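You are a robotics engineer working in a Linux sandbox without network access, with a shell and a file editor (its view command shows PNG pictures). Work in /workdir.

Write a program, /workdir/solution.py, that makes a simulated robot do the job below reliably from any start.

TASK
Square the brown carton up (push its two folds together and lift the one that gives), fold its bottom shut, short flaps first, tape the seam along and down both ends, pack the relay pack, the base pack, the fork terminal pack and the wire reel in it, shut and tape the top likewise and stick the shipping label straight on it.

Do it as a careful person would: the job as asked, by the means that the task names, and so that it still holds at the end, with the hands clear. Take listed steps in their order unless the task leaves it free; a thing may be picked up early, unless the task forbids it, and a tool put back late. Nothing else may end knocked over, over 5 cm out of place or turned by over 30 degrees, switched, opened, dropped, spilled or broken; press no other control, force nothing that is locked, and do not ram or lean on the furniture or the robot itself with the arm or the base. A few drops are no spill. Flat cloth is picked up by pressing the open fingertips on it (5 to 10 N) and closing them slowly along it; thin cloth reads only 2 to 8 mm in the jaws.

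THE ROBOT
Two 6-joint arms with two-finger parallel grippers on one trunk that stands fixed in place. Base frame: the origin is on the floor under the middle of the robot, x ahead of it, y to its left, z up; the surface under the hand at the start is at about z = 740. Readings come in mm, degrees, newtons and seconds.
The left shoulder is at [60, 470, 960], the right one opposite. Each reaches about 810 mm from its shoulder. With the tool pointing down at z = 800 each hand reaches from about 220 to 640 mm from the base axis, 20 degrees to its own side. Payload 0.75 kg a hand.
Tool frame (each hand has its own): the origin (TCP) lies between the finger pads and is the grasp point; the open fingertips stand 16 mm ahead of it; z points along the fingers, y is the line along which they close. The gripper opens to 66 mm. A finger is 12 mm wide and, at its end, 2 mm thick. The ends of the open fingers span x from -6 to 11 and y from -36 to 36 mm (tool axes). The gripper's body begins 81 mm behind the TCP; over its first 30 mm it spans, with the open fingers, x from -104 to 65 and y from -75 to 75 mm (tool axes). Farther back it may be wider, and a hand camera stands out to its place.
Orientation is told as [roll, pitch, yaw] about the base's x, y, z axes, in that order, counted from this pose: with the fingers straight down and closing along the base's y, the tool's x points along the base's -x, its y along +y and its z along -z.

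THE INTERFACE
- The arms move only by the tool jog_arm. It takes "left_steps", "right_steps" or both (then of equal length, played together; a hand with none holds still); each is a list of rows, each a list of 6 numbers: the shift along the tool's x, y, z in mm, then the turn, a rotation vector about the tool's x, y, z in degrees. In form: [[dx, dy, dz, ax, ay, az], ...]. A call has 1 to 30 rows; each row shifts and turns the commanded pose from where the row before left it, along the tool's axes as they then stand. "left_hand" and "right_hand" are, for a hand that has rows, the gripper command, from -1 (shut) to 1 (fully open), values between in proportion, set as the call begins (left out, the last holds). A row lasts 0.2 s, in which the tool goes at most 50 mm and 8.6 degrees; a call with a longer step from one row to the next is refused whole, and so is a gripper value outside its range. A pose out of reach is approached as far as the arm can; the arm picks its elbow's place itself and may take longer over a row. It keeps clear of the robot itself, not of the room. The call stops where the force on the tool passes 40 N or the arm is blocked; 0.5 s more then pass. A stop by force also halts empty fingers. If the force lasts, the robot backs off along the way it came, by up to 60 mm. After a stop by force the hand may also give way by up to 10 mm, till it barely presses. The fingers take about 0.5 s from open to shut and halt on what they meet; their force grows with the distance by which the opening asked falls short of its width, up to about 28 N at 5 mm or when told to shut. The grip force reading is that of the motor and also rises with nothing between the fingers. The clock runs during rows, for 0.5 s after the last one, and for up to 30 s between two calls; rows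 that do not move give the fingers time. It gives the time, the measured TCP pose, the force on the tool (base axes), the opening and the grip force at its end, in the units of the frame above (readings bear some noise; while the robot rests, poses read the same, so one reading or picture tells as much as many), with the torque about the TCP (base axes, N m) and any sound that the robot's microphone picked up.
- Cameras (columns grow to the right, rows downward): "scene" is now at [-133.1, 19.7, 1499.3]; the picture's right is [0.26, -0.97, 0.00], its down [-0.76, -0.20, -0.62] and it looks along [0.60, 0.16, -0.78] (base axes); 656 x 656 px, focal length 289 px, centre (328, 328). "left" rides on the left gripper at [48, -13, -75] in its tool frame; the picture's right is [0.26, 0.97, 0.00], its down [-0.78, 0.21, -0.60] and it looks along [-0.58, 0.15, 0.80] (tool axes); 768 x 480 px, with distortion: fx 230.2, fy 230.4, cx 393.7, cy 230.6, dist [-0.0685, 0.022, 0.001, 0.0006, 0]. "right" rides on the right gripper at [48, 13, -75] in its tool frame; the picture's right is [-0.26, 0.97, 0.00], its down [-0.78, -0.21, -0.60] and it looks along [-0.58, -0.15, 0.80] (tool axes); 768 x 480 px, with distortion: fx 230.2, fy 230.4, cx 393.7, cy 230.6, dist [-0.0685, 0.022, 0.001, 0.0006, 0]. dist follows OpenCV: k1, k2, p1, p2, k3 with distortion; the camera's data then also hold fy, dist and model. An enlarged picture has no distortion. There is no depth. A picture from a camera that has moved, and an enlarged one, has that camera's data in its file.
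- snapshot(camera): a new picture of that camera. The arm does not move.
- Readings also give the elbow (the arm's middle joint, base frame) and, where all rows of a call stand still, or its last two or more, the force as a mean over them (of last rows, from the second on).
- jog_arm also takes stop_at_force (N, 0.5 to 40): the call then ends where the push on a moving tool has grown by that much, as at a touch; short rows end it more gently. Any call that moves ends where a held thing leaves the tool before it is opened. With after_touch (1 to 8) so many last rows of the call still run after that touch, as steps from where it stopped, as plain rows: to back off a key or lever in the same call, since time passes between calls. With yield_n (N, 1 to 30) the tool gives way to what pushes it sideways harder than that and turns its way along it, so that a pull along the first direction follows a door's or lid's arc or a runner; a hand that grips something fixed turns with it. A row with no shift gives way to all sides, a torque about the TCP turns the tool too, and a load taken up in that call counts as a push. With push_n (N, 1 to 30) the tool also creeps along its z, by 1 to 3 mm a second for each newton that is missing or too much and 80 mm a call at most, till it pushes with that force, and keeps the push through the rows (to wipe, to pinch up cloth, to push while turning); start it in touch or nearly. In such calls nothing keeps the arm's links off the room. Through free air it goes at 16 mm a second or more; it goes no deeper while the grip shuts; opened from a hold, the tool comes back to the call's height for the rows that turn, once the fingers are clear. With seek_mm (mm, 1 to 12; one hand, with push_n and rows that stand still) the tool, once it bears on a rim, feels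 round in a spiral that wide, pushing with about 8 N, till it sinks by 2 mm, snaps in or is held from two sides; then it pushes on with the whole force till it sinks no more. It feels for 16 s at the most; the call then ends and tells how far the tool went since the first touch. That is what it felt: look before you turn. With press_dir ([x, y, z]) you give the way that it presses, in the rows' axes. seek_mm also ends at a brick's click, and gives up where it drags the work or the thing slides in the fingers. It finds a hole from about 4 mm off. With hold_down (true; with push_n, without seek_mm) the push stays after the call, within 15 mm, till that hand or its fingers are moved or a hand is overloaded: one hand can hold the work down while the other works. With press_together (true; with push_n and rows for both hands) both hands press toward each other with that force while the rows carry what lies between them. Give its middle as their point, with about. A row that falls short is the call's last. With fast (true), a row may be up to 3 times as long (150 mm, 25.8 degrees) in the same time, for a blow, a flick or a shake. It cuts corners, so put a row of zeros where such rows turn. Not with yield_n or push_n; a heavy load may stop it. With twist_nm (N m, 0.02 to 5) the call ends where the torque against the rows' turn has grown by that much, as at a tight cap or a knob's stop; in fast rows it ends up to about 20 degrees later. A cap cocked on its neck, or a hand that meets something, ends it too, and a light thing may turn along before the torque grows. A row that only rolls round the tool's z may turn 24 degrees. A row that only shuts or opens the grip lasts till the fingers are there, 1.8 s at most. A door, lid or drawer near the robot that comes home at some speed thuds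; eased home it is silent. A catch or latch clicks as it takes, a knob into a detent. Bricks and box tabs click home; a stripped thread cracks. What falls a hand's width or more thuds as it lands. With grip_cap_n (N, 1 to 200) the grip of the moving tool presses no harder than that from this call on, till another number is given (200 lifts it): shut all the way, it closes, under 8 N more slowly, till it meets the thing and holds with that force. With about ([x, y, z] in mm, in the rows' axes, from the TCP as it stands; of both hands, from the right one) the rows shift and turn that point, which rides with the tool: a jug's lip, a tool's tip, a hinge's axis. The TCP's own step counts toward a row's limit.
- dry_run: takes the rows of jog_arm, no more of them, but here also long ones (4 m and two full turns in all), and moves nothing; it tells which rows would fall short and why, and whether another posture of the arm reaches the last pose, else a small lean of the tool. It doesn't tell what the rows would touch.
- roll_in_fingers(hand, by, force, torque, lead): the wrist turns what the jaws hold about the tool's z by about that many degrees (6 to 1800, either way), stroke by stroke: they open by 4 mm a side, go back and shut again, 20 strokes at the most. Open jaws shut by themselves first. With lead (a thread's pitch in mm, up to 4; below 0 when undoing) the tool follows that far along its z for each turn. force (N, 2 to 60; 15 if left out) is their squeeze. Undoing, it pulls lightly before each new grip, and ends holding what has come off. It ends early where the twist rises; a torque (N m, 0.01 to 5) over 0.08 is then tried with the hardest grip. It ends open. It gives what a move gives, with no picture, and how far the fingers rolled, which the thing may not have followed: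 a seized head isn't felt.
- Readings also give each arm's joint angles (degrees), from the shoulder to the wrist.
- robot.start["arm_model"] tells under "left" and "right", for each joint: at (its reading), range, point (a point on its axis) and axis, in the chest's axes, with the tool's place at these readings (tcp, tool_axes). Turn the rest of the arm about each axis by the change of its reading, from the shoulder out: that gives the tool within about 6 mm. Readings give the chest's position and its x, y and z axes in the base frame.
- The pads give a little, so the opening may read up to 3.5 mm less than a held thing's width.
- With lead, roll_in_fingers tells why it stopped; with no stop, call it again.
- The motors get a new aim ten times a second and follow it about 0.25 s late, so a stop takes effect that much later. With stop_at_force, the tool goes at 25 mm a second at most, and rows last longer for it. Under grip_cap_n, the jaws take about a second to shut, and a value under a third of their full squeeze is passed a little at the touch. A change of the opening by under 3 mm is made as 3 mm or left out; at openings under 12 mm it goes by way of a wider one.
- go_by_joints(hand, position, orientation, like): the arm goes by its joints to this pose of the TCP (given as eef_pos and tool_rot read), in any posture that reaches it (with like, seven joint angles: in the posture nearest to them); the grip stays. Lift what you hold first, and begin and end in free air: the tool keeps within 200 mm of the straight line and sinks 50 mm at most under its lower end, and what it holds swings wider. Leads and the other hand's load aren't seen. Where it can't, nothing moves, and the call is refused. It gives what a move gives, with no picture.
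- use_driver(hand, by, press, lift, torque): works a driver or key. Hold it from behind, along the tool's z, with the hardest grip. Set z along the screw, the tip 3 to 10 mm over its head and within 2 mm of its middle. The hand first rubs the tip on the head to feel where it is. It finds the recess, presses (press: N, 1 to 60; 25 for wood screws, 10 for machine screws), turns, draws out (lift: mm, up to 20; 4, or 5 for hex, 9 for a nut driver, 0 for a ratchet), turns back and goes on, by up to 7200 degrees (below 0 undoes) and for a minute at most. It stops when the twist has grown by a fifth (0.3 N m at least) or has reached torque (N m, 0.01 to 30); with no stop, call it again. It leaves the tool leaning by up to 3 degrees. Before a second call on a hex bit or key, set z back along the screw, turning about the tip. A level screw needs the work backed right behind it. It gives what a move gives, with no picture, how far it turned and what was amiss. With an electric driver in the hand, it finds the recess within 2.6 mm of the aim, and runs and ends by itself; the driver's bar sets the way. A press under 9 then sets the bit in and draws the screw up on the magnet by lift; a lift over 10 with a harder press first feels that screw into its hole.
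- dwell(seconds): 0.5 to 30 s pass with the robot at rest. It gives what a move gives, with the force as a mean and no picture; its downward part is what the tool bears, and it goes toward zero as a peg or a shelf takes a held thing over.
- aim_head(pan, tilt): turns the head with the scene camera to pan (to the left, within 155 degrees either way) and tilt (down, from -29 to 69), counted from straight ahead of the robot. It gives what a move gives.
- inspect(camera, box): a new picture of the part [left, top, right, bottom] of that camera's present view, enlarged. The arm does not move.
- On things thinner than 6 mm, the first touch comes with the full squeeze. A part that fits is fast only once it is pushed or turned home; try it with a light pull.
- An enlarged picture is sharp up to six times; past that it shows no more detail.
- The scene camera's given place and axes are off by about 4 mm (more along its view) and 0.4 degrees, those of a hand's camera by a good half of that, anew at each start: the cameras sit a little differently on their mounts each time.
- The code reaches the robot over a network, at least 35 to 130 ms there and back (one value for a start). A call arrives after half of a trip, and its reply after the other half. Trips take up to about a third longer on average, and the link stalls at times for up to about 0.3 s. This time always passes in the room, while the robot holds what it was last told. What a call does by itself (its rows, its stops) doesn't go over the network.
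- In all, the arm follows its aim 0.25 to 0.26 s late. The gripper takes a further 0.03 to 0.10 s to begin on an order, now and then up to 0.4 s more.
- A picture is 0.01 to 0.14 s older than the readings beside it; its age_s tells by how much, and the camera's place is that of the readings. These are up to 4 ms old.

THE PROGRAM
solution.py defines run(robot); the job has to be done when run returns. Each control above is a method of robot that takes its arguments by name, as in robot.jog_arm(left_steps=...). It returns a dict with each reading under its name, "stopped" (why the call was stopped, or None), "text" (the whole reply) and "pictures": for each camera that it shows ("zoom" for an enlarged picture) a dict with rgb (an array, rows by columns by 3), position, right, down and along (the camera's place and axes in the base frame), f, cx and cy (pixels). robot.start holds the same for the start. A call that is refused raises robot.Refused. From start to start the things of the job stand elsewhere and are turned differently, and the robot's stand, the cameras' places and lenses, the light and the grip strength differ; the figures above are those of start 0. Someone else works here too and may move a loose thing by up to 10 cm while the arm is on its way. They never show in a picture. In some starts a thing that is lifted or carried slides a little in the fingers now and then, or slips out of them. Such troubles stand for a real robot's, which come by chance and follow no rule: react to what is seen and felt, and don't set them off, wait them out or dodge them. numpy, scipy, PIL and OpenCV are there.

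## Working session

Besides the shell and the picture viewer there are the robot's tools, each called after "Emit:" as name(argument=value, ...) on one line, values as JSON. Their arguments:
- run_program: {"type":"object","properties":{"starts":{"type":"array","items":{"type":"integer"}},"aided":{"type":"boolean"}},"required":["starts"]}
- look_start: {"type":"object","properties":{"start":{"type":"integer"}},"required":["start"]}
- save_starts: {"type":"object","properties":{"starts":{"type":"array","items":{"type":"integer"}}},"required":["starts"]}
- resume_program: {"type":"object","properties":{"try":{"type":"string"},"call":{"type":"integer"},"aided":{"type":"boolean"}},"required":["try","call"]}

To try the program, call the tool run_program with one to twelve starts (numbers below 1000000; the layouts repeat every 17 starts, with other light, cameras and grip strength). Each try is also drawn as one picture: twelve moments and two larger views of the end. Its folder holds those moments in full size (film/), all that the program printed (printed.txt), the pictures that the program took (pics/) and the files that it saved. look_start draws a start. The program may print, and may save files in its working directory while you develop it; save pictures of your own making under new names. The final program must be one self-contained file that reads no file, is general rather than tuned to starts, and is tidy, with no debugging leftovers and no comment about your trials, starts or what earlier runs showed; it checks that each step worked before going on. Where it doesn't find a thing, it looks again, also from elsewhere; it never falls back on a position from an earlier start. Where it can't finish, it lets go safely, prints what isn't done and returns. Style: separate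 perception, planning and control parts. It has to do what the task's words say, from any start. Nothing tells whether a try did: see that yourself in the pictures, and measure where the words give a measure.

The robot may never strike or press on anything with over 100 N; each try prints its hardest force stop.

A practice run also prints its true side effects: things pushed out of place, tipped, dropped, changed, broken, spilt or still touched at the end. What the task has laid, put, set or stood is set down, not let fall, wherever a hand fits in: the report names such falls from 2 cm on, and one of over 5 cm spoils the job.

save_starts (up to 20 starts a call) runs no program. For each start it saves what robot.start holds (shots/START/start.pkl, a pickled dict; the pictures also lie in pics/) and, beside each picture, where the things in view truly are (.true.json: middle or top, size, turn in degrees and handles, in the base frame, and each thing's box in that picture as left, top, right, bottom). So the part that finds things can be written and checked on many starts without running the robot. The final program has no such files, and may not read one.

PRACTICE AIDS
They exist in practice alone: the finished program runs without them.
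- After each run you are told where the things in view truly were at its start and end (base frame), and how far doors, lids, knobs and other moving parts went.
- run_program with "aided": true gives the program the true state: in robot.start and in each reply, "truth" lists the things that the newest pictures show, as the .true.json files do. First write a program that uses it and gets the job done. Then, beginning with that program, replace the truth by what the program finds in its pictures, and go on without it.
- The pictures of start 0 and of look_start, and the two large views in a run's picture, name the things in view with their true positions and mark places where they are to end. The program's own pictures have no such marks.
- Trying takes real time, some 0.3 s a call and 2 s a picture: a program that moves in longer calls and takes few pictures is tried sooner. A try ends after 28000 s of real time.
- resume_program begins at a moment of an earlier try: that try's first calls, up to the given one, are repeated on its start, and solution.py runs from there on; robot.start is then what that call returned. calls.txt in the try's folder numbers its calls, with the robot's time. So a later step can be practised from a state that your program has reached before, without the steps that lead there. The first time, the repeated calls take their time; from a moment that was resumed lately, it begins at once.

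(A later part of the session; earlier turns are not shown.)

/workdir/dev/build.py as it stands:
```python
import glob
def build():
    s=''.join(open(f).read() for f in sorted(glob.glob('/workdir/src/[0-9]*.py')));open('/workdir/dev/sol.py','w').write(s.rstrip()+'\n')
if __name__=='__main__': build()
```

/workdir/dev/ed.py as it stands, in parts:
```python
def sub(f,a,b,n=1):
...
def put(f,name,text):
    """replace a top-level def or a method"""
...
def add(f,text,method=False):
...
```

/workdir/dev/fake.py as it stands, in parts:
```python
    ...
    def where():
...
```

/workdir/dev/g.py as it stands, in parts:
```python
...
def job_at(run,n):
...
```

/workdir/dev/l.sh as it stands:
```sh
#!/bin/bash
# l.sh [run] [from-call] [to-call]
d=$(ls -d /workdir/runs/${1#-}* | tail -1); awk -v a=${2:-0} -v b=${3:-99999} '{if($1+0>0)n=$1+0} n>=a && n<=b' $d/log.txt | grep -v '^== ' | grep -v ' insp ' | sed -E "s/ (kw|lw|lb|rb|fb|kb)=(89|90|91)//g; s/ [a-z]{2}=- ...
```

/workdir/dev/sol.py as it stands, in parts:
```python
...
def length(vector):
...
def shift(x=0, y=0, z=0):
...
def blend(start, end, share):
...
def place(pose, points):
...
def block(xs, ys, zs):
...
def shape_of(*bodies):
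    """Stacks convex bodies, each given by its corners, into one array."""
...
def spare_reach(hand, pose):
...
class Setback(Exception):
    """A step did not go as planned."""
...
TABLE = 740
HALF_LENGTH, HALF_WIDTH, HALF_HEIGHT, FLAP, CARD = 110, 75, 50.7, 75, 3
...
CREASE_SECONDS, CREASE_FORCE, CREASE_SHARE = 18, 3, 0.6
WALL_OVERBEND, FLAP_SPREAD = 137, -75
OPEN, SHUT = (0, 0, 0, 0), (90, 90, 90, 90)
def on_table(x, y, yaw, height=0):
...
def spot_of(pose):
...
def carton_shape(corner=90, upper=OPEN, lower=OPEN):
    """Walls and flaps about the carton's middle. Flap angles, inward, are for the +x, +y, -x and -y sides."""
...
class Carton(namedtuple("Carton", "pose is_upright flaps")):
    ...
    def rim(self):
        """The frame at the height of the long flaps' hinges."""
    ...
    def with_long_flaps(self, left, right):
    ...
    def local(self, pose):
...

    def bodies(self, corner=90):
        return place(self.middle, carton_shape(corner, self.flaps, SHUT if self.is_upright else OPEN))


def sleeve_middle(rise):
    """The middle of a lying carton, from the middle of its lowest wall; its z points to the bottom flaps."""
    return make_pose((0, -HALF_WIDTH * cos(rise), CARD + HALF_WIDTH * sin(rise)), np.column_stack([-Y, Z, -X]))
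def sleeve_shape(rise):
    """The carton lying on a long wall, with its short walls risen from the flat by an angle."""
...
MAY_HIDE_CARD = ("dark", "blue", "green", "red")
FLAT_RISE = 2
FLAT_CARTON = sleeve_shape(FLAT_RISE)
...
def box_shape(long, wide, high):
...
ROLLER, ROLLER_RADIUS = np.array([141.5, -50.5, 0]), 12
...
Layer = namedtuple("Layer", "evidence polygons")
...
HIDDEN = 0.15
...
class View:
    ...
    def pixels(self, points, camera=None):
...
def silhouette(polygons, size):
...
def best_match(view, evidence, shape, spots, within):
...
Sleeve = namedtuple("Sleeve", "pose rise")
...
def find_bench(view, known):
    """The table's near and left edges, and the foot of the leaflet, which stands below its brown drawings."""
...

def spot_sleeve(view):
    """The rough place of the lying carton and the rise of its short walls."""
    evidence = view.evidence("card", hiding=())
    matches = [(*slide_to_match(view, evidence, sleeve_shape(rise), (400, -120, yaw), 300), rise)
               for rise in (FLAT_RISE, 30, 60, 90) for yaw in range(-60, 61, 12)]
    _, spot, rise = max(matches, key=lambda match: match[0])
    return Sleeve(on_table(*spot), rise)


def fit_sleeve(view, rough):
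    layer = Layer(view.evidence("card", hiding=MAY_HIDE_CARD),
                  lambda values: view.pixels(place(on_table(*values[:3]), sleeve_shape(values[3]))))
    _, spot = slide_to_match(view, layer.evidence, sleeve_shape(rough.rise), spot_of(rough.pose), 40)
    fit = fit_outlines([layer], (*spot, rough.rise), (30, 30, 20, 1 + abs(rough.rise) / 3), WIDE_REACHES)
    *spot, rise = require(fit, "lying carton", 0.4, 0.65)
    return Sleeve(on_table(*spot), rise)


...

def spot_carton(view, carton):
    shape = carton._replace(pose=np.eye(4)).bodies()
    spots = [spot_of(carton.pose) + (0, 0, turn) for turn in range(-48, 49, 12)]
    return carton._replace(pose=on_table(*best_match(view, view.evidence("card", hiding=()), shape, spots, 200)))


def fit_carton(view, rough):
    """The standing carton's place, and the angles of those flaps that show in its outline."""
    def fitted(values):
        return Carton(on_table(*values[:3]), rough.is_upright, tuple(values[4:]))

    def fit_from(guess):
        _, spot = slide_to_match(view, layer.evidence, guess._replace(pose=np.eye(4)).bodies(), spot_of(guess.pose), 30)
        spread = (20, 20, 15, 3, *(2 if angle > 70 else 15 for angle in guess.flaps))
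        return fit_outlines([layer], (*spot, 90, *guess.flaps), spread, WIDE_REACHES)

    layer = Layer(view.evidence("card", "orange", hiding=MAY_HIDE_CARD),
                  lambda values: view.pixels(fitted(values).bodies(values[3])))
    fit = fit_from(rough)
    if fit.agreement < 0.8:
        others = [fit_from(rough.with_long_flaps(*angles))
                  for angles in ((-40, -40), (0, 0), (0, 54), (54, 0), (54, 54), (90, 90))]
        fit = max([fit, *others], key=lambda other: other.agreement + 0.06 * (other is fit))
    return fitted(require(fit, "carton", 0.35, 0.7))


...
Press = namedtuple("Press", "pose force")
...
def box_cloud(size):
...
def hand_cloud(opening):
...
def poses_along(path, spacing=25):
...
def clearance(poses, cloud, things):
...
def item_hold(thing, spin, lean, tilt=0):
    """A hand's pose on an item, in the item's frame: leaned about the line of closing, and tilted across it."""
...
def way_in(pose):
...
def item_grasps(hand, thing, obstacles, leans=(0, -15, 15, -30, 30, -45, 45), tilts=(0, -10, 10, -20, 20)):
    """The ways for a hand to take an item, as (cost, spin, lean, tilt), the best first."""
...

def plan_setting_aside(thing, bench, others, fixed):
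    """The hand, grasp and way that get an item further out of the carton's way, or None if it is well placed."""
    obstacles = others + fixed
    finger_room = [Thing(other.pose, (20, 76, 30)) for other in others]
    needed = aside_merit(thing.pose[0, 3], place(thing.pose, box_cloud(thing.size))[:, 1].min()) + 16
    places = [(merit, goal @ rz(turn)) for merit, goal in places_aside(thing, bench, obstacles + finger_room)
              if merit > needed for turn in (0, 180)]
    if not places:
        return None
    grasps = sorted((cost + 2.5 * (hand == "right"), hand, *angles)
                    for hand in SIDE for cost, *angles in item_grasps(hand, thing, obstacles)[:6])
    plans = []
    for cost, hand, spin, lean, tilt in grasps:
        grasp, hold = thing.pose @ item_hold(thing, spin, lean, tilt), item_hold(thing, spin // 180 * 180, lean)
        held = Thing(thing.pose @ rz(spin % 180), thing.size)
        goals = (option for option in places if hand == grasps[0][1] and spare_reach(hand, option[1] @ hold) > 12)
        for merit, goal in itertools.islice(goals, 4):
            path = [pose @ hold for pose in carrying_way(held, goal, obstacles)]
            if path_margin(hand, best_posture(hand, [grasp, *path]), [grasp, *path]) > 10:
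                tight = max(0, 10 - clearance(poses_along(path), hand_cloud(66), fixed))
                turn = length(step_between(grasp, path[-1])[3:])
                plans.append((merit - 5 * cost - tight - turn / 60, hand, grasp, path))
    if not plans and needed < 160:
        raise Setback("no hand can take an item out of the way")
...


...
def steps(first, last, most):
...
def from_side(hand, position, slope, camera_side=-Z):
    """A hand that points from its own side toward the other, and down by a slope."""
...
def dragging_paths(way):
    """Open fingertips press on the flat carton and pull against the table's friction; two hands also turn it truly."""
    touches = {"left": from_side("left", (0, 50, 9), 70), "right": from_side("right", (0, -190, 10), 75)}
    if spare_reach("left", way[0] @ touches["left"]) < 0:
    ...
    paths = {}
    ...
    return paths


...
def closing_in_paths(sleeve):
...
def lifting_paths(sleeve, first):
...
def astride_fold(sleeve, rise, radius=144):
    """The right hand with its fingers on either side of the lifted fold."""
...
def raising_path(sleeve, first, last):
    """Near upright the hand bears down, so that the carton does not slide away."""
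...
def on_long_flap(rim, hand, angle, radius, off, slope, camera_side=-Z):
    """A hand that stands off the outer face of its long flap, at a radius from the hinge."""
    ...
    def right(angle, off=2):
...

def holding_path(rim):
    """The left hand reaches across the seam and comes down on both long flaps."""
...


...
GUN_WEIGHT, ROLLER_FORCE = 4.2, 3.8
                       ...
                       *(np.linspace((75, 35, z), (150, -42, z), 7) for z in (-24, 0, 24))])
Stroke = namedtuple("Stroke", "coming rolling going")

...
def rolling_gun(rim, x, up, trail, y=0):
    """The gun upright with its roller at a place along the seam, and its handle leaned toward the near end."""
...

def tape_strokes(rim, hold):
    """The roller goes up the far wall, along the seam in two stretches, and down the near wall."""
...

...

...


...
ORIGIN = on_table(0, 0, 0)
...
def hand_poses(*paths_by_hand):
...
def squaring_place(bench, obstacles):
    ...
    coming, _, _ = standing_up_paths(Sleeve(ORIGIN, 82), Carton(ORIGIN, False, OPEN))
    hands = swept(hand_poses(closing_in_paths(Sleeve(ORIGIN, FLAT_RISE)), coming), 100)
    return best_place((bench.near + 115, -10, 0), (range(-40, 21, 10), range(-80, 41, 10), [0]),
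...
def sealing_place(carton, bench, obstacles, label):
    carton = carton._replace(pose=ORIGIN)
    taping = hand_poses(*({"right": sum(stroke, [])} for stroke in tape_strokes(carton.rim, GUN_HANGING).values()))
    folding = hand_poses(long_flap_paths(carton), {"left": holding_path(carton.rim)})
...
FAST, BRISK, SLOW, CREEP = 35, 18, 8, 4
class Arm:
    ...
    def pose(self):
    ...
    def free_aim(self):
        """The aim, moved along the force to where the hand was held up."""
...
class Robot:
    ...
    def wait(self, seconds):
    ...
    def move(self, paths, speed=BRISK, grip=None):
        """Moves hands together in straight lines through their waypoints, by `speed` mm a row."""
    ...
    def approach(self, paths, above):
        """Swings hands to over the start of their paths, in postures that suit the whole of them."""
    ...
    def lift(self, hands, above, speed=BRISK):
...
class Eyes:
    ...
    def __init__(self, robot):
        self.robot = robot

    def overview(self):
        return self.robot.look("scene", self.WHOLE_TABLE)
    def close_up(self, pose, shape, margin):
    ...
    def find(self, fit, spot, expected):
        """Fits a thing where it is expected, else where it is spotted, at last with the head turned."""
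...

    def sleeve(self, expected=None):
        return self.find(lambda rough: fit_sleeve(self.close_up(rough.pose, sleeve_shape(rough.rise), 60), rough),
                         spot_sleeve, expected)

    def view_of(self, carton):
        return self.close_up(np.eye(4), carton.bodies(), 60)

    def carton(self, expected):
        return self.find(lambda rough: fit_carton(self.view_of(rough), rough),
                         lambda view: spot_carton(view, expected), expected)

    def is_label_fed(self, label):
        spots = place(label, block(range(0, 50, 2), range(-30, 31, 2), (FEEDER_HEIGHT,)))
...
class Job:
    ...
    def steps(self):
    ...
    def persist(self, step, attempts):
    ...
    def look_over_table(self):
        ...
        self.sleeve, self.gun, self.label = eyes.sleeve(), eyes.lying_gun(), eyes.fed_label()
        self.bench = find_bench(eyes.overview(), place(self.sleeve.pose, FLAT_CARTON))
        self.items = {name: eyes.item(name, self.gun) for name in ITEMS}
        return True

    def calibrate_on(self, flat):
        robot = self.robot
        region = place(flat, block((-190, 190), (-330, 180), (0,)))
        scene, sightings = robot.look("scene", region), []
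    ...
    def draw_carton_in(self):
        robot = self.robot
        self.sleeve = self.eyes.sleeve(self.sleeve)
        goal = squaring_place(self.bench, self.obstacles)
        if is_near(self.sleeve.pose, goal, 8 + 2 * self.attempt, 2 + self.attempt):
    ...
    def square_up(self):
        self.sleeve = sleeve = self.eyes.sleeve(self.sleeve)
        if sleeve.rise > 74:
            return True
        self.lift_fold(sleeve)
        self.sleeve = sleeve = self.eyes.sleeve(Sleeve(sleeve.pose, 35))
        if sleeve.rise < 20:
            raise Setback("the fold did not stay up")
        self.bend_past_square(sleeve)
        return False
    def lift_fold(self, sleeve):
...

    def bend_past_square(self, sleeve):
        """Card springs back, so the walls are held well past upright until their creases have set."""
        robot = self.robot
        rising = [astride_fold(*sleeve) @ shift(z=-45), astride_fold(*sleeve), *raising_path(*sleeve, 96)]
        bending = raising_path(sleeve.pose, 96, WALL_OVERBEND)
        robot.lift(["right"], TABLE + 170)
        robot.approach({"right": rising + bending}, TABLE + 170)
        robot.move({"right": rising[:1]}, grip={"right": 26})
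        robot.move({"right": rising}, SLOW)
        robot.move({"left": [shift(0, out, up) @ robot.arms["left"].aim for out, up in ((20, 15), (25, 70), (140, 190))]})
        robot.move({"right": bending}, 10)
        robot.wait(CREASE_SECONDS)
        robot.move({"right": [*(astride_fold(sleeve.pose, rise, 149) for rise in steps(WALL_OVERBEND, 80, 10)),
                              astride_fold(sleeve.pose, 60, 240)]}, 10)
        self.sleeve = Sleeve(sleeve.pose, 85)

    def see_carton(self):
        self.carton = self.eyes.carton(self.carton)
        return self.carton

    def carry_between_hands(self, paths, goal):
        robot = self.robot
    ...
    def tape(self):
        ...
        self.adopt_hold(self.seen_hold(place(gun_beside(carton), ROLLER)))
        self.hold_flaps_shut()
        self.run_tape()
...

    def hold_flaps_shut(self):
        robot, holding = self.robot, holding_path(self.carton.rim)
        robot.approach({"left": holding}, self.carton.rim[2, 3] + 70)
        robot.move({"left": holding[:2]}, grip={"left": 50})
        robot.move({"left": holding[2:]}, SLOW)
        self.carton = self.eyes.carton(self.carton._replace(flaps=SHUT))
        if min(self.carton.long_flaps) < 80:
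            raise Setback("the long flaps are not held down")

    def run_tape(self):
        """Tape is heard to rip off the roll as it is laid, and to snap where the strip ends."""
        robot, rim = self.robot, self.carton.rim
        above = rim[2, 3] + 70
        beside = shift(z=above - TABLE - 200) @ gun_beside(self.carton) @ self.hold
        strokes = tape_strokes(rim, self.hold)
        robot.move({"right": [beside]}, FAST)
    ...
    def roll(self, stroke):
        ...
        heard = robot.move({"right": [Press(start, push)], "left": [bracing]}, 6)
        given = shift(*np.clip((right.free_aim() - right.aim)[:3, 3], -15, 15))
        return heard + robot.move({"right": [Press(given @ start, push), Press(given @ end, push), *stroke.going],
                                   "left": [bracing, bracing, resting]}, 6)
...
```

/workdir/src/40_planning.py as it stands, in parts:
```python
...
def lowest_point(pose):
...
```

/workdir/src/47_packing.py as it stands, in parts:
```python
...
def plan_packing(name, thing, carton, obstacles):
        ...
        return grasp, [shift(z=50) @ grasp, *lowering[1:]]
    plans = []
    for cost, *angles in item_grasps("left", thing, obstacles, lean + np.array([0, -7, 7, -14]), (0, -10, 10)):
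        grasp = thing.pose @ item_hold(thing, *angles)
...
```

```bash
cd /workdir; cat > /tmp/e.py <<'E'
import sys;sys.path.insert(0,'/workdir/dev')
from ed import *
put('20','bodies','''
    def bodies(self, corner=90):
        cards = place(self.middle, carton_shape(corner, self.flaps, SHUT if self.is_upright else OPEN))
        inside = box_shape(2 * HALF_LENGTH - 10, 2 * HALF_WIDTH, self.local(self.rim)[2] - 10)
        return np.vstack([cards, place(self.pose, inside)])
''')
sub('35','''def spot_sleeve(view):
    """The rough place of the lying carton and the rise of its short walls."""
    evidence = view.evidence("card", hiding=())
''','''def card_evidence(view, near_edge):
    """The floor before the table is as brown as card, so it tells nothing."""
    floor = silhouette(view.pixels(shape_of(block((0, near_edge), (-900, 700), (TABLE,)))), view.rgb.shape[:2])
    return np.where(floor > 0, np.float32(HIDDEN), view.evidence("card", "orange", hiding=MAY_HIDE_CARD))


def spot_sleeve(view, near_edge):
    """The rough place of the lying carton and the rise of its short walls."""
    evidence = np.minimum(view.evidence("card", hiding=()), card_evidence(view, near_edge))
''')
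sub('35','''def fit_sleeve(view, rough):
    layer = Layer(view.evidence("card", hiding=MAY_HIDE_CARD),''','''def fit_sleeve(view, rough, near_edge):
    layer = Layer(card_evidence(view, near_edge),''')
sub('35','"lying carton", 0.4, 0.65)','"lying carton", 0.3, 0.7)')
put('35','spot_carton','''
def spot_carton(view, carton, near_edge):
    evidence = np.minimum(view.evidence("card", hiding=()), card_evidence(view, near_edge))
    shape = carton._replace(pose=np.eye(4)).bodies()
    spots = [spot_of(carton.pose) + (0, 0, turn) for turn in range(-48, 49, 12)]
    return carton._replace(pose=on_table(*best_match(view, evidence, shape, spots, 200)))
''')
sub('35','def fit_carton(view, rough):','def fit_carton(view, rough, near_edge):')
sub('35','''    layer = Layer(view.evidence("card", "orange", hiding=MAY_HIDE_CARD),
                  lambda values: view.pixels(fitted''','''    layer = Layer(card_evidence(view, near_edge), lambda values: view.pixels(fitted''')
sub('55','''        self.robot = robot
''','''        self.robot = robot
        self.near_edge = 0
''')
put('55','sleeve','''
    def sleeve(self, expected=None):
        def fit(rough):
            return fit_sleeve(self.close_up(rough.pose, sleeve_shape(rough.rise), 60), rough, self.near_edge)

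        return self.find(fit, lambda view: spot_sleeve(view, self.near_edge), expected)

    def bench(self, sleeve):
        bench = find_bench(self.overview(), place(sleeve.pose, FLAT_CARTON))
        self.near_edge = bench.near
        return bench
''')
put('55','carton','''
    def carton(self, expected):
        return self.find(lambda rough: fit_carton(self.view_of(rough), rough, self.near_edge),
                         lambda view: spot_carton(view, expected, self.near_edge), expected)
''')
sub('60','find_bench(eyes.overview(), place(self.sleeve.pose, FLAT_CARTON))','eyes.bench(self.sleeve)')
# squaring
sub('60','''            return True
        self.lift_fold(sleeve)
''','''            return True
        if self.attempt:
            self.persist(self.draw_carton_in, 7)
        self.lift_fold(self.sleeve)
''')
sub('60','''        self.sleeve = sleeve = self.eyes.sleeve(self.sleeve)
        if sleeve.rise > 74:''','''        self.sleeve = self.eyes.sleeve(self.sleeve)
        if self.sleeve.rise > 74:''')
sub('60','''        self.sleeve = sleeve = self.eyes.sleeve(Sleeve(sleeve.pose, 35))
        if sleeve.rise < 20:
            raise Setback("the fold did not stay up")
        self.bend_past_square(sleeve)''','''        self.sleeve = self.eyes.sleeve(self.sleeve._replace(rise=35))
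        if self.sleeve.rise < 20:
            raise Setback("the fold did not stay up")
        self.bend_past_square(self.sleeve)''')
put('60','bend_past_square','''
    def bend_past_square(self, sleeve):
        """Card springs back, so the walls are held well past upright until their creases have set."""
        robot, left = self.robot, self.robot.arms["left"]
        rising = [astride_fold(*sleeve) @ shift(z=-45), astride_fold(*sleeve), *raising_path(*sleeve, 96)]
        robot.lift(["right"], TABLE + 170)
        robot.approach({"right": rising + raising_path(sleeve.pose, 96, WALL_OVERBEND)}, TABLE + 170)
        robot.move({"right": rising[:1]}, grip={"right": 26})
        for _ in range(3):
            robot.move({"right": rising}, SLOW)
            sleeve = self.eyes.sleeve(sleeve._replace(rise=90))
            rising = raising_path(*sleeve, 99)[-1:]
            if sleeve.rise > 87:
                break
        robot.move({"left": [shift(0, out, up) @ left.aim for out, up in ((20, 15), (25, 70), (140, 190))]})
        robot.move({"right": raising_path(sleeve.pose, 99, WALL_OVERBEND)}, 10)
        robot.wait(CREASE_SECONDS)
        robot.move({"right": [*(astride_fold(sleeve.pose, rise, 149) for rise in steps(WALL_OVERBEND, 80, 10)),
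                              astride_fold(sleeve.pose, 60, 240)]}, 10)
        self.sleeve = sleeve._replace(rise=85)
''')
sub('48','hand_poses(closing_in_paths(Sleeve(ORIGIN, FLAT_RISE)), coming)','hand_poses(closing_in_paths(Sleeve(ORIGIN, FLAT_RISE)), lifting_paths(ORIGIN, 40), coming)')
sub('44','''touches = {"left": from_side("left", (0, 50, 9), 70), "right": from_side("right", (0, -190, 10), 75)}''','''touches = {"right": from_side("right", (0, -190, 10), 75), "left": from_side("left", (0, 50, 9), 70)}''')
put('44','holding_path','''
def holding_path(rim, steep=28):
    """The left hand comes down across both long flaps, steeply at first, so that no edge catches behind its pads."""
    over = [on_long_flap(rim @ shift(-52), "left", 90, radius, off, slope)
            for radius, off, slope in ((106, 90, steep), (106, 58, steep), (91, 26, steep), (90, 12, 18))]
    return [*over[:2], Press(over[2], -4 * Z), Press(over[3], -12 * Z)]
''')
put('60','hold_flaps_shut','''
    def hold_flaps_shut(self):
        robot = self.robot
        robot.approach({"left": holding_path(self.carton.rim)}, self.carton.rim[2, 3] + 70)
        for steep in (28, 36, 20):
            holding = holding_path(self.carton.rim, steep)
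            robot.move({"left": holding[:2]}, grip={"left": 50})
            robot.move({"left": holding[2:]}, SLOW)
            self.carton = self.eyes.carton(self.carton._replace(flaps=SHUT))
            if min(self.carton.long_flaps) > 80:
                return
            robot.move({"left": holding[:1]}, SLOW)
            self.carton = self.eyes.carton(self.carton.with_long_flaps(90 * CREASE_SHARE, 90 * CREASE_SHARE))
        raise Setback("the long flaps are not held down")
''')
# tape
sub('46','"coming rolling going")','"coming rolling going give")')
put('46','tape_strokes','''
def tape_strokes(rim, hold, aside=0):
    """The roller goes up the far wall, along the seam in two stretches, and down the near wall.

    The gun gives by turning in the fingers, which on the top takes its roller ahead as well as up,
    and it strays to the right the farther its handle is leaned.
    """
    end, top = HALF_LENGTH + CARD + ROLLER_RADIUS, CARD / 2 + ROLLER_RADIUS
    ahead = rim[:3, 0]
    down = -(ROLLER_FORCE + 0.6) * Z, -Z - 0.85 * ahead

    def stroke(trail, left, push, give, coming, rolling, going):
        coming, rolling, going = ([rolling_gun(rim, x, up, trail, left + aside) @ hold for x, up in places]
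                                  for places in (coming, rolling, going))
        return Stroke(coming, [Press(pose, push) for pose in rolling], going, give)

    return {"far end": stroke(0, -4, -ROLLER_FORCE * ahead, -ahead, [(end + 14, 45), (end + 14, -43)],
                              [(end - 4, -42), (end - 4, -5)], [(end + 8, -4), (end + 5, 36)]),
            "first stretch": stroke(58, 2, *down, [(95, 40)], [(93, top - 6), (60, top - 6)], []),
            "second stretch": stroke(58, 3, *down, [], [(58, top - 12), (-116, top - 12)], []),
            "near end": stroke(68, 6, ROLLER_FORCE * ahead, ahead, [(-end - 16, 20), (-end - 16, -16)],
                               [(-end, -18), (-end, -44)], [(-end - 14, -36), (-end - 10, 50)])}
''')
sub('48','{"right": sum(stroke, [])}','{"right": sum(stroke[:3], [])}')
sub('60','''        given = shift(*np.clip((right.free_aim() - right.aim)[:3, 3], -15, 15))
''','''        given = shift(*stroke.give * np.clip((right.free_aim() - right.aim)[:3, 3] @ push / length(push), -15, 15))
''')
sub('60','strokes = tape_strokes(rim, self.hold)','strokes = tape_strokes(rim, self.hold, aside)',2)
sub('60','''        above = rim[2, 3] + 70
        beside''','''        above, aside = rim[2, 3] + 70, (0, 4, -4, 8, -8)[self.attempt % 5]
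        beside''')
E
python3 /tmp/e.py; python3 dev/build.py; bash dev/l.sh 101_start123 68 125 | grep -v "fit\|insp\|checkp" | cut -c1-170 | head -40; ls runs/101_start123/v/*.png | sed 's/.*\///' | tr '\n' ' ' | cut -c1-600
```

```text
82 t122 jog_ take_item:1864  l[458 165  86] o66
84 t125 jog_ take_item:1868  l[459 164  17] o66
85 t129 jog_ take_item:1869  l[458 165  17] o52
86 t132 jog_ make_room:1884  l[313 279  33] o52
87 t134 jog_ make_room:1885  l[314 280  18] o52
88 t136 jog_ make_room:1886  l[315 279  18] o66
89 t138 jog_ make_room:1887  l[314 280 129] o66
93 t145 jog_ take_item:1864  l[349  26  85] o66
95 t149 jog_ take_item:1868  l[348  28  15] o66
96 t152 jog_ take_item:1869  l[349  27  15] o51
97 t155 jog_ make_room:1884  l[358  80  72] o28 stopped in row 8 (left hand): the held thing left the tool; the commanded pose is now the measured one
SETBACK something slipped from the fingers
98 t157 jog_ back_off:1815  l[360  78  77] o48
99 t160 jog_ back_off:1815  l[359  80 291] o48
104 t170 jog_ take_item:1864  l[344  32  86] o66
105 t172 jog_ take_item:1865  l[345  30  85] o66
107 t175 jog_ take_item:1868  l[345  31  13] o66
108 t179 jog_ take_item:1869  l[345  31  14] o51
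109 t184 jog_ make_room:1884  l[399 278  71] o51
110 t187 jog_ make_room:1885  l[399 278  14] o51
111 t188 jog_ make_room:1886  l[399 278  14] o66
112 t191 jog_ make_room:1887  l[399 278 128] o66
118 t201 jog_ take_item:1864  r[453 -61  89] o66 C[ 414 -238  742] y-99 t0
120 t205 jog_ take_item:1868  r[465 -64  11] o66 C[ 414 -238  742] y-99 t0
121 t209 jog_ take_item:1869  r[465 -64  11] o45 C[ 414 -238  742] y-99 t0
122 t214 jog_ make_room:1884  r[308 102  29] o45 C[ 414 -238  742] y-99 t0
123 t216 jog_ make_room:1885  r[308 102  11] o45 C[ 414 -238  742] y-99 t0
124 t218 jog_ make_room:1886  r[309 103  11] o66 C[ 414 -238  742] y-99 t0
125 t220 jog_ make_room:1887  r[306  92 132] o66 C[ 414 -238  742] y-99 t0
0010.png 0011.png 0012.png 0015.png 0018.png 0021.png 0024.png 0029.png 0032.png 0037.png 0042.png 0045.png 0048.png 0051.png 0054.png 0059.png 0062.png 0065.png 0066.png 0067.png 0068.png 0069.png 0070.png 0071.png 0072.png 0073.png 0074.png 0075.png 0076.png 0077.png 0078.png 0079.png 0080.png 0083.png 0090.png 0091.png 0094.png 0102.png 0106.png 0113.png 0114.png 0119.png 0126.png 0127.png 0132.png 0139.png 0140.png 0148.png 0156.png 0159.png 0167.png 0171.png 0179.png 0183.png 0191.png 0195.png 
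```

```bash
cd /workdir; bash dev/l.sh 101_start123 140 172 | grep -v "insp\|checkp" | cut -c1-170 | head -24; python3 dev/m.py 101_start123 3 400 v/0140 v/0148 v/0156
```

```text
   fit blue pack [ 635.  -114.    84.9] 0.93 0.99
144 t262 jog_ take_item:1864  r[ 626 -135  106] o66 C[ 414 -238  742] y-99 t0
145 t264 jog_ take_item:1865  r[ 627 -135  105] o66 C[ 414 -238  742] y-99 t0
146 t265 jog_ take_item:1865  r[ 627 -134  105] o66 C[ 414 -238  742] y-99 t0
147 t266 jog_ take_item:1865  r[ 625 -134  105] o66 C[ 414 -238  742] y-99 t0
   fit blue pack [ 635.3 -114.    85.2] 0.84 0.91
149 t270 jog_ take_item:1868  r[ 639 -103   22] o66 C[ 414 -238  742] y-99 t0
150 t273 jog_ take_item:1869  r[ 639 -103   22] o56 C[ 414 -238  742] y-99 t0
151 t276 jog_ make_room:1884  r[ 635 -100   74] o27 C[ 414 -238  742] y-99 t0 stopped in row 4 (right hand): the held thing left the tool; the commanded pose is now the m
SETBACK something slipped from the fingers
152 t277 jog_ back_off:1815  r[636 -99  78] o47 C[ 414 -238  742] y-99 t0
153 t281 jog_ back_off:1815  r[ 628 -121  313] o47 C[ 414 -238  742] y-99 t0
   fit blue pack [ 634.4 -112.9   85.4] 0.92 1.00
158 t293 jog_ take_item:1864  r[ 625 -133  105] o66 C[ 414 -238  742] y-99 t0
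   fit blue pack [ 634.7 -112.9   85.6] 0.84 0.91
160 t297 jog_ take_item:1868  r[ 640 -102   25] o66 C[ 414 -238  742] y-99 t0
161 t300 jog_ take_item:1869  r[ 641 -102   26] o55 C[ 414 -238  742] y-99 t0
162 t303 jog_ make_room:1884  r[ 637 -101   77] o26 C[ 414 -238  742] y-99 t0 stopped in row 4 (right hand): the held thing left the tool; the commanded pose is now the m
SETBACK something slipped from the fingers
163 t304 jog_ back_off:1815  r[ 639 -101   84] o46 C[ 414 -238  742] y-99 t0
164 t308 jog_ back_off:1815  r[ 633 -122  310] o46 C[ 414 -238  742] y-99 t0
   fit blue pack [ 637.1 -113.7   84.6] 0.92 1.00
169 t319 jog_ take_item:1864  r[ 630 -135  105] o66 C[ 414 -238  742] y-99 t0
170 t320 jog_ take_item:1865  r[ 627 -133  105] o66 C[ 414 -238  742] y-99 t0
/workdir/runs/101_start123 (1200, 400)
```

View /workdir/v/a.png

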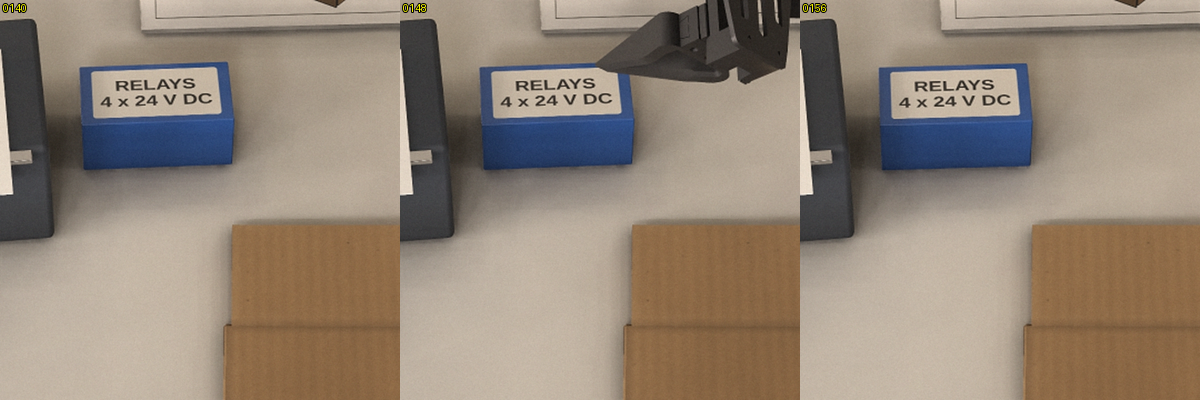

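```bash
cd /workdir/dev; cat g.py ts.py | head -30; cat ../src/40_planning.py | sed -n 1,136p | grep -v '^$'; cat > t1.py <<'E'
from g import *
J=job_at('101_start123',139);J=J[0] if isinstance(J,tuple) else J
print(J.bench);t=J.items['relay pack'];ob=[o for o in J.obstacles if o is not t]
for h in SIDE:
  for c,s,l,ti in item_grasps(h,t,ob)[:10]:
    P=t.pose@item_hold(t,s,l,ti);print(h,round(c,1),s,l,ti,'reach',round(spare_reach(h,P)),[round(clearance(way_in(P),hand_cloud(66),[o])) for o in ob[:5]],round(lowest_point(P)-740))
E
python3 t1.py
```

```text
from d import *
def job_at(run,n):
    ks=sorted(int(f.split('ck_')[1][:-4]) for f in glob.glob(f'/workdir/runs/{run}/ck_*.pkl'));k=max(x for x in ks if x<=n)
    return pickle.load(open(f'/workdir/runs/{run}/ck_{k}.pkl','rb'))[0]
from d import *
import time
LEFT=[464,412,324,424,322,382,368,430,280,418,482,384,314,378,266,368,378];NEAR=[218,216,266,260,264,220,264,228,270,218,266,224,216,262,216,220,218];FAR=[656,677,716,625,695,686,680,705,724,651,708,652,615,713,665,675,704]
GUNS=[(467,-494,10),(471,-504,13),(479,-616,10),(538,-515,-8),(570,-647,-1),(421,-598,15),(546,-604,-15),(450,-508,-15),(510,-655,13),(425,-548,25),(478,-420,0),(528,-594,15),(449,-653,-15),(470,-546,15),(466,-709,25),(422,-566,15),(417,-542,18)]
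def layout(s):
    T=shot_truth(s);l=T['shipping label'];label=on_table(*l['centre'][:2],l['yaw']+90);b=Bench(NEAR[s],FAR[s],LEFT[s]);gun=on_table(*GUNS[s],29)
    return b,label,gun,true_flat(T),{n:Thing(on_table(*T[n]['centre'][:2],0 if i.is_round else T[n]['yaw']+90),i.size) for n,i in ITEMS.items()}
def canvas(b):
    im=np.full((260,560,3),255,np.uint8);draw(im,Thing(on_table(b.near+300,b.left-600,0),(600,1200,0)),(225,225,225));return im
def draw(im,t,c,fill=True):
    P=place(t.pose,box_shape(*t.size)[0]);h=cv2.convexHull(np.int32(np.c_[(520-P[:,1])*.42,(780-P[:,0])*.42]))
    cv2.fillConvexPoly(im,h,c) if fill else cv2.polylines(im,[h],True,c)
COL=dict(blue=(0,0,255),green=(0,150,0),red=(220,0,0),yellow=(220,200,0))
if __name__=='__main__':
  ims=[];out={}
  for s in range(17):
    b,label,gun,flat,items=layout(s);F=fixtures(b,label,gun);fl=Thing(flat@shift(y=-75),(254,372,12));t0=time.time();log=[]
    im=canvas(b)
    for t in F: draw(im,t,(90,90,90))
    for n,t in items.items(): draw(im,t,COL[ITEMS[n].colour],False)
    for it in range(12):
        for n in sorted(items,key=lambda n:-items[n].pose[1,3]):
            p=plan_setting_aside(items[n],b,[t for o,t in items.items() if o!=n],F+[fl])
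            if p:
                h,g,path=p;e=path[-1]@shift(z=-16);items[n]=Thing(on_table(*e[:2,3],0 if ITEMS[n].is_round else bearing(e[1,1],e[0,1])+90),items[n].size);log.append(f'{n[:4]}/{h[0]}{np.degrees(np.arccos(-g[2,2])):.0f}');break
        else: break
# ----------------------------------------------------------------------------------------------
# Planning: motion
# ----------------------------------------------------------------------------------------------
Press = namedtuple("Press", "pose force")
def pose_of(waypoint):
    return waypoint.pose if isinstance(waypoint, Press) else waypoint
def force_of(waypoint):
    return np.asarray(waypoint.force, float) if isinstance(waypoint, Press) else np.zeros(3)
def lowest_point(pose):
    return place(pose, HAND_BODY)[:, 2].min()
def raised(pose, height):
    return shift(z=max(0, height - lowest_point(pose))) @ pose
def rows_needed(start, end, speed, turn):
    step = step_between(start, end)
    return max(1, math.ceil(length(step[:3]) / speed), math.ceil(length(step[3:]) / turn))
def padded(paths):
    most = max(map(len, paths.values()))
    return {hand: list(path) + [path[-1]] * (most - len(path)) for hand, path in paths.items()}
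def smoothed(tracks):
    """Splits rows in which a joint goes far, eases into the end and drops the starting point."""
    result = {hand: [] for hand in tracks}
    count = max(map(len, tracks.values()))
    for row in range(1, count):
        widest = max(np.abs(track[row][0] - track[row - 1][0]).max() for track in tracks.values())
        shares = np.linspace(0, 1, math.ceil(widest / 12 + 1e-6) + 1)
        if row == count - 1:
            shares = np.insert(shares, -1, 1 - 0.3 * shares[1])
        for hand, track in tracks.items():
            result[hand] += [tuple(before + (after - before) * share
                                   for before, after in zip(track[row - 1], track[row])) for share in shares[1:]]
    return result
def straight_tracks(starts, paths, speed):
    """Joint angles and forces, row by row, that take hands straight from waypoint to waypoint."""
    tracks = {hand: [start] for hand, start in starts.items()}
    for waypoints in zip(*padded(paths).values()):
        legs = {hand: (hand_pose(hand, tracks[hand][-1][0]), within_reach(hand, pose_of(waypoint)))
                for hand, waypoint in zip(paths, waypoints)}
        forces = {hand: (tracks[hand][-1][1], force_of(waypoint)) for hand, waypoint in zip(paths, waypoints)}
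        rows = max(*(rows_needed(*leg, speed, min(7, 2 + speed / 3)) for leg in legs.values()),
                   *(math.ceil(length(after - before) / 3) for before, after in forces.values()))
        for hand, share in itertools.product(paths, np.arange(1, rows + 1) / rows):
            joints = nearest_posture(hand, blend(*legs[hand], share), tracks[hand][-1][0])
            if joint_margin(joints) < min(5, joint_margin(starts[hand][0])):
                raise Setback(f"a joint of the {hand} arm would reach its end")
            tracks[hand].append((joints, forces[hand][0] * (1 - share) + forces[hand][1] * share))
    return smoothed(tracks)
def sweeping_track(hand, start, end, point):
    """The wrist's joints turn evenly, also through the stretched wrist, while a point of the hand goes straight."""
    ends = [place(hand_pose(hand, joints), point) for joints in (start, end)]
    rows = math.ceil(max(np.abs(end - start).max() / 5, length(ends[1] - ends[0]) / 25)) + 2
    track = []
    for joints, wanted in zip(np.linspace(start, end, rows), np.linspace(*ends, rows)):
        for _ in range(8):
            levers, miss = lever_arms(hand, joints, point)[:3], wanted - place(hand_pose(hand, joints), point)
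            joints[:3] += np.degrees(np.linalg.solve(levers @ levers.T + 0.002 * np.eye(3), levers @ miss / 1000))
        track.append((joints, np.zeros(3)))
    return smoothed({hand: track})
def split_long_rows(paths):
    """Divides rows that are longer than the robot allows, for all hands alike."""
    result = {hand: path[:1] for hand, path in paths.items()}
    for row in range(1, max(map(len, paths.values()))):
        parts = max(rows_needed(path[row - 1], path[row], 49, 8.5) for path in paths.values())
        for hand, path in paths.items():
            result[hand] += [blend(path[row - 1], path[row], (part + 1) / parts) for part in range(parts)]
    return result
def path_margin(hand, joints, path):
    """How near the joints come to their ends on a path that is begun in a posture."""
    margin = joint_margin(joints)
    for start, end in itertools.pairwise(map(pose_of, path)):
        rows = rows_needed(start, end, 30, 10)
        for row in range(rows):
            joints = nearest_posture(hand, blend(start, end, (row + 1) / rows), joints)
            margin = min(margin, joint_margin(joints))
    return margin
def best_posture(hand, path):
    return max(postures(hand, pose_of(path[0])), key=lambda joints: min(15, path_margin(hand, joints, path)))
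def route_by_parking(start, end):
    """A route that turns the wrist only in the parked place."""
    route = [start, np.r_[PARKED[:3], start[3:]], np.r_[PARKED[:3], end[3:]], end]
    return [joints for before, joints in itertools.pairwise(route) if length(joints - before) > 0.1]
def route_between(hand, start, end, above):
    """A route in the joints that keeps the hand up."""
    heights = [lowest_point(hand_pose(hand, joints)) for joints in np.linspace(start, end, 16)]
    if min(heights) > min(above, heights[0], heights[-1]) - 10 and start[4] * end[4] > 0 and abs(end - start)[3] < 130:
        return [end]
    return route_by_parking(start, end)
def viewing_postures(hand, mount, target, count):
    """Postures, as unlike each other as may be, in which a hand's camera sees a point past the fingers."""
    sight = mount[:3, :3] @ (0, -sin(20), cos(20))
    eye = inverse(pointing(mount[:3, 3], sight, X))
    options = []
    for x, y, z, roll in itertools.product((220, 330, 440), (20, 170, 320), (1000, 1130), range(0, 360, 30)):
        position = np.array([x, y * SIDE[hand], z])
        pose = pointing(position, target - position, -X) @ rz(roll) @ eye
        body = place(pose, HAND_BODY)
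        if 10 < spare_reach(hand, pose) < 300 and body[:, 2].min() > 900 and body[:, 0].max() < 540:
            options += [joints for joints in postures(hand, pose)
                        if joint_margin(joints) > 15 and abs(joints[4]) > 20 and 290 < length(target - position) < 620]
    chosen = [min(options, key=lambda joints: length(joints - PARKED))]
    weights = np.array([3, 2, 2, 1, 1, 1])
    while len(chosen) < count:
        chosen.append(max(options, key=lambda joints: min(length((joints - other) * weights) for other in chosen)))
    return sorted(chosen, key=lambda joints: (joints[4] < 0, joints[3]))
Bench(near=np.int64(266), far=np.float64(701.5780871218947), left=np.int64(322))
right 6.0 0 -30 -20 reach 17 [52, 74, 358, 416, 22] 3
right 6.0 180 30 20 reach 17 [47, 69, 305, 370, 22] 6
right 7.0 0 -45 -20 reach 26 [49, 71, 292, 352, 16] 4
right 7.0 180 45 20 reach 26 [46, 68, 274, 339, 16] 7
```

```bash
cd /workdir; cat > /tmp/e.py <<'E'
import sys;sys.path.insert(0,'/workdir/dev')
from ed import *
sub('42','''def plan_setting_aside(''','''def sliding_path(hand, thing, hold, obstacles):
    """An item that is held askew would slip if it were lifted, so it is first slid into easier reach."""
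    cloud = box_cloud(np.add(thing.size, (0, 30, 0)))
    room = min(8, clearance([thing.pose], cloud, obstacles) - 1)
    goals = [shift(*offset) @ thing.pose for offset in block(range(-60, 1, 10), range(-60, 61, 10), (0,))]
    goals = [goal for goal in goals if clearance(poses_along([thing.pose, goal]), cloud, obstacles) > room]
    goal = max(goals, key=lambda goal: spare_reach(hand, goal @ hold))
    return [blend(thing.pose, goal, share) @ hold for share in (0, 0.5, 1)]


def plan_setting_aside(''')
sub('42','''    plans = []
    for cost, hand''','''    if grasps and abs(grasps[0][-1]) > 10:
        hand, hold = grasps[0][1], item_hold(thing, *grasps[0][2:])
        return hand, thing.pose @ hold, sliding_path(hand, thing, hold, obstacles)
    plans = []
    for cost, hand''')
E
python3 /tmp/e.py; cd dev; sed -n 22,40p ts.py; time python3 ts.py 2>&1 | cut -c1-200; cat ../src/47_packing.py | grep -v '^$'
```

```text
        for n in sorted(items,key=lambda n:-items[n].pose[1,3]):
            p=plan_setting_aside(items[n],b,[t for o,t in items.items() if o!=n],F+[fl])
            if p:
                h,g,path=p;e=path[-1]@shift(z=-16);items[n]=Thing(on_table(*e[:2,3],0 if ITEMS[n].is_round else bearing(e[1,1],e[0,1])+90),items[n].size);log.append(f'{n[:4]}/{h[0]}{np.degrees(np.arccos(-g[2,2])):.0f}');break
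        else: break
    O=F+list(items.values());G=squaring_place(b,O);w=dragging_way(flat,G,O);out[s]=items
    print(s,*log,spot_of(G)[:2],round(clearance(poses_along(w),lattice((-127,127),(-261,111),(8,8)),O)),f'{time.time()-t0:.0f}s')
    for n,t in items.items(): draw(im,t,COL[ITEMS[n].colour])
    for P in w: draw(im,Thing(P@shift(y=-75),fl.size),(160,110,60),False)
    cv2.putText(im,str(s),(5,20),0,.6,(0,0,0));ims.append(im)
  mont(ims,4,450);pickle.dump(out,open('/workdir/dev/staged.pkl','wb'))
0 wire/l0 fork/l0 rela/l0 [333. -10.] 46 12s
1 wire/l0 base/l0 fork/l20 fork/l0 rela/l0 [321. -10.] 15 13s
2 fork/l0 wire/l0 base/l0 rela/l15 [381. -10.] 15 8s
3 wire/l0 base/l0 rela/l0 fork/l15 [375. -10.] 48 10s
4 wire/l0 base/l0 fork/r30 fork/l0 rela/r36 rela/r45 rela/l0 [379. -10.] 15 14s
5 fork/l0 wire/l0 base/l0 rela/l0 [335. -10.] 17 10s
6 base/l0 fork/l15 rela/l0 wire/l30 [379. -10.] 18 9s
7 base/l0 wire/l0 rela/l0 fork/l0 [343. -10.] 33 12s
8 wire/l0 base/l0 rela/l10 fork/r30 fork/l15 [385. -40.] 7 9s
9 base/l0 rela/l0 fork/l0 wire/r45 wire/l0 [333. -10.] 39 15s
10 base/l0 fork/l0 rela/l0 [371. -10.] 65 10s
11 base/l0 rela/l0 fork/l0 wire/l18 [319. -90.] 42 10s
12 wire/l0 base/l0 fork/r30 fork/l0 rela/l15 [321. -10.] 16 10s
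13 rela/l0 fork/l0 wire/l15 base/l0 [377. -10.] 19 9s
14 base/l0 wire/l15 fork/l10 rela/l30 [331. -60.] 45 8s
15 wire/l0 base/l0 rela/l0 fork/l0 [325. -10.] 21 10s
16 base/l0 wire/l0 rela/l0 fork/l25 fork/l0 [313. -10.] 14 13s
# ----------------------------------------------------------------------------------------------
# Planning: packing and labelling
# ----------------------------------------------------------------------------------------------
# Two layers in the middle leave room at the ends for the short flaps to be creased.
Berth = namedtuple("Berth", "position lean slack")
PACKING = {"relay pack": Berth((-26, -5, 5), -8, 11), "base pack": Berth((36, -5, 5), -8, 25),
           "fork terminal pack": Berth((0, 27, 42), 0, 13), "wire reel": Berth((0, -37, 42), -12, 6.5)}
OVER_FLAPS = 205
LABEL_PINCH = pointing((2, 8, 0), (cos(25), 0, -sin(25)), -Y) @ ry(52) @ TIPS_FROM_TCP
LABEL_PLACE = shift(0, 29, CARD / 2)
def in_berth(carton, x, y, z):
    """An item across the carton, tilted so that the hand above it clears the short flaps."""
    return carton.pose @ shift(x, y, z) @ ry((np.clip(x, -24, 24) - x) / 2) @ rz(-90)
def lowering_path(name, thing, carton):
    """An item comes down a little outside its berth, clear of its neighbour, and then closes up to it."""
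    (x, y, z), lean, _ = PACKING[name]
    way = [(x / 2, y, OVER_FLAPS), (1.25 * x, 1.17 * y, z + 55), (1.25 * x, 1.17 * y, z + 8), (x, y, z + 4), (x, y, z)]
    path = [in_berth(carton, *position) @ item_hold(thing, 0, lean) for position in way]
    return [*path[:-1], Press(path[-1], -2 * Z)]
def flap_room(carton):
    return Thing(carton.pose @ shift(z=125), (2 * HALF_LENGTH, 2 * HALF_WIDTH + 104, 50))
def plan_packing(name, thing, carton, obstacles):
    """The left hand's grasp on an item, and its way from there into the item's berth."""
    lean, lowering = PACKING[name].lean, lowering_path(name, thing, carton)
    if carton.holds(thing.pose):
        grasp = in_berth(carton, *carton.local(thing.pose)) @ item_hold(thing, 0, lean)
        return grasp, [shift(z=50) @ grasp, *lowering[1:]]
    plans = []
    for cost, *angles in item_grasps("left", thing, obstacles, lean + np.array([0, -7, 7, -14]), (0, -10, 10)):
        grasp = thing.pose @ item_hold(thing, *angles)
        path = [grasp, shift(z=OVER_FLAPS - 15) @ grasp, *lowering]
        if path_margin("left", best_posture("left", path), path) > 8:
            room = clearance(poses_along(path[:2]), hand_cloud(66), [flap_room(carton)])
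            plans.append((cost + abs(angles[1] - lean) / 3 + max(0, 12 - room), grasp, path[1:]))
    if not plans:
        raise Setback(f"the {name} cannot be taken where it lies")
    return min(plans, key=lambda plan: plan[0])[1:]
def peeling_path(label):
    """The left hand takes the label by its overhanging end and draws it up and off."""
    way = ((30, 30, 70), (22, 30, 6), (0, 0, 2), (10, 0, 32), (50, 0, 115), (70, 0, 150))
    return [label @ shift(2 - LABEL_LENGTH / 2 - back, aside, FEEDER_HEIGHT + up) @ LABEL_PINCH for back, aside, up in way]
def laying_path(carton):
    """The label's hanging end touches down first; the hand then keeps it taut, and at last slips out from under it."""
    taut = LABEL_LENGTH - 2
    way = [(92, 120), (92, 85), *((math.sqrt(taut ** 2 - up ** 2), up) for up in (64, 48, 32, 18)), (152, 22), (175, 90)]
    return [carton.rim @ LABEL_PLACE @ shift(LABEL_LENGTH / 2 - back, 0, up) @ LABEL_PINCH for back, up in way]
def dabbing_path(label):
    """The open fingertips press the label down along its length."""
    touches = [label @ from_side("left", (x, 0, 2), 55) for x in (20, 0, -20)]
    return [waypoint for touch in touches
            for waypoint in (shift(z=14) @ touch, touch, Press(touch, -8 * Z), touch, shift(z=14) @ touch)]
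real	3m5.306s
user	3m1.050s
sys	0m4.188s
```

```bash
cd /workdir; python3 dev/build.py
cat solution.py
```

```text
import sys;sys.path.insert(0,'/workdir/dev')
import h
def run(robot): h.go(robot,setbacks=5)
```

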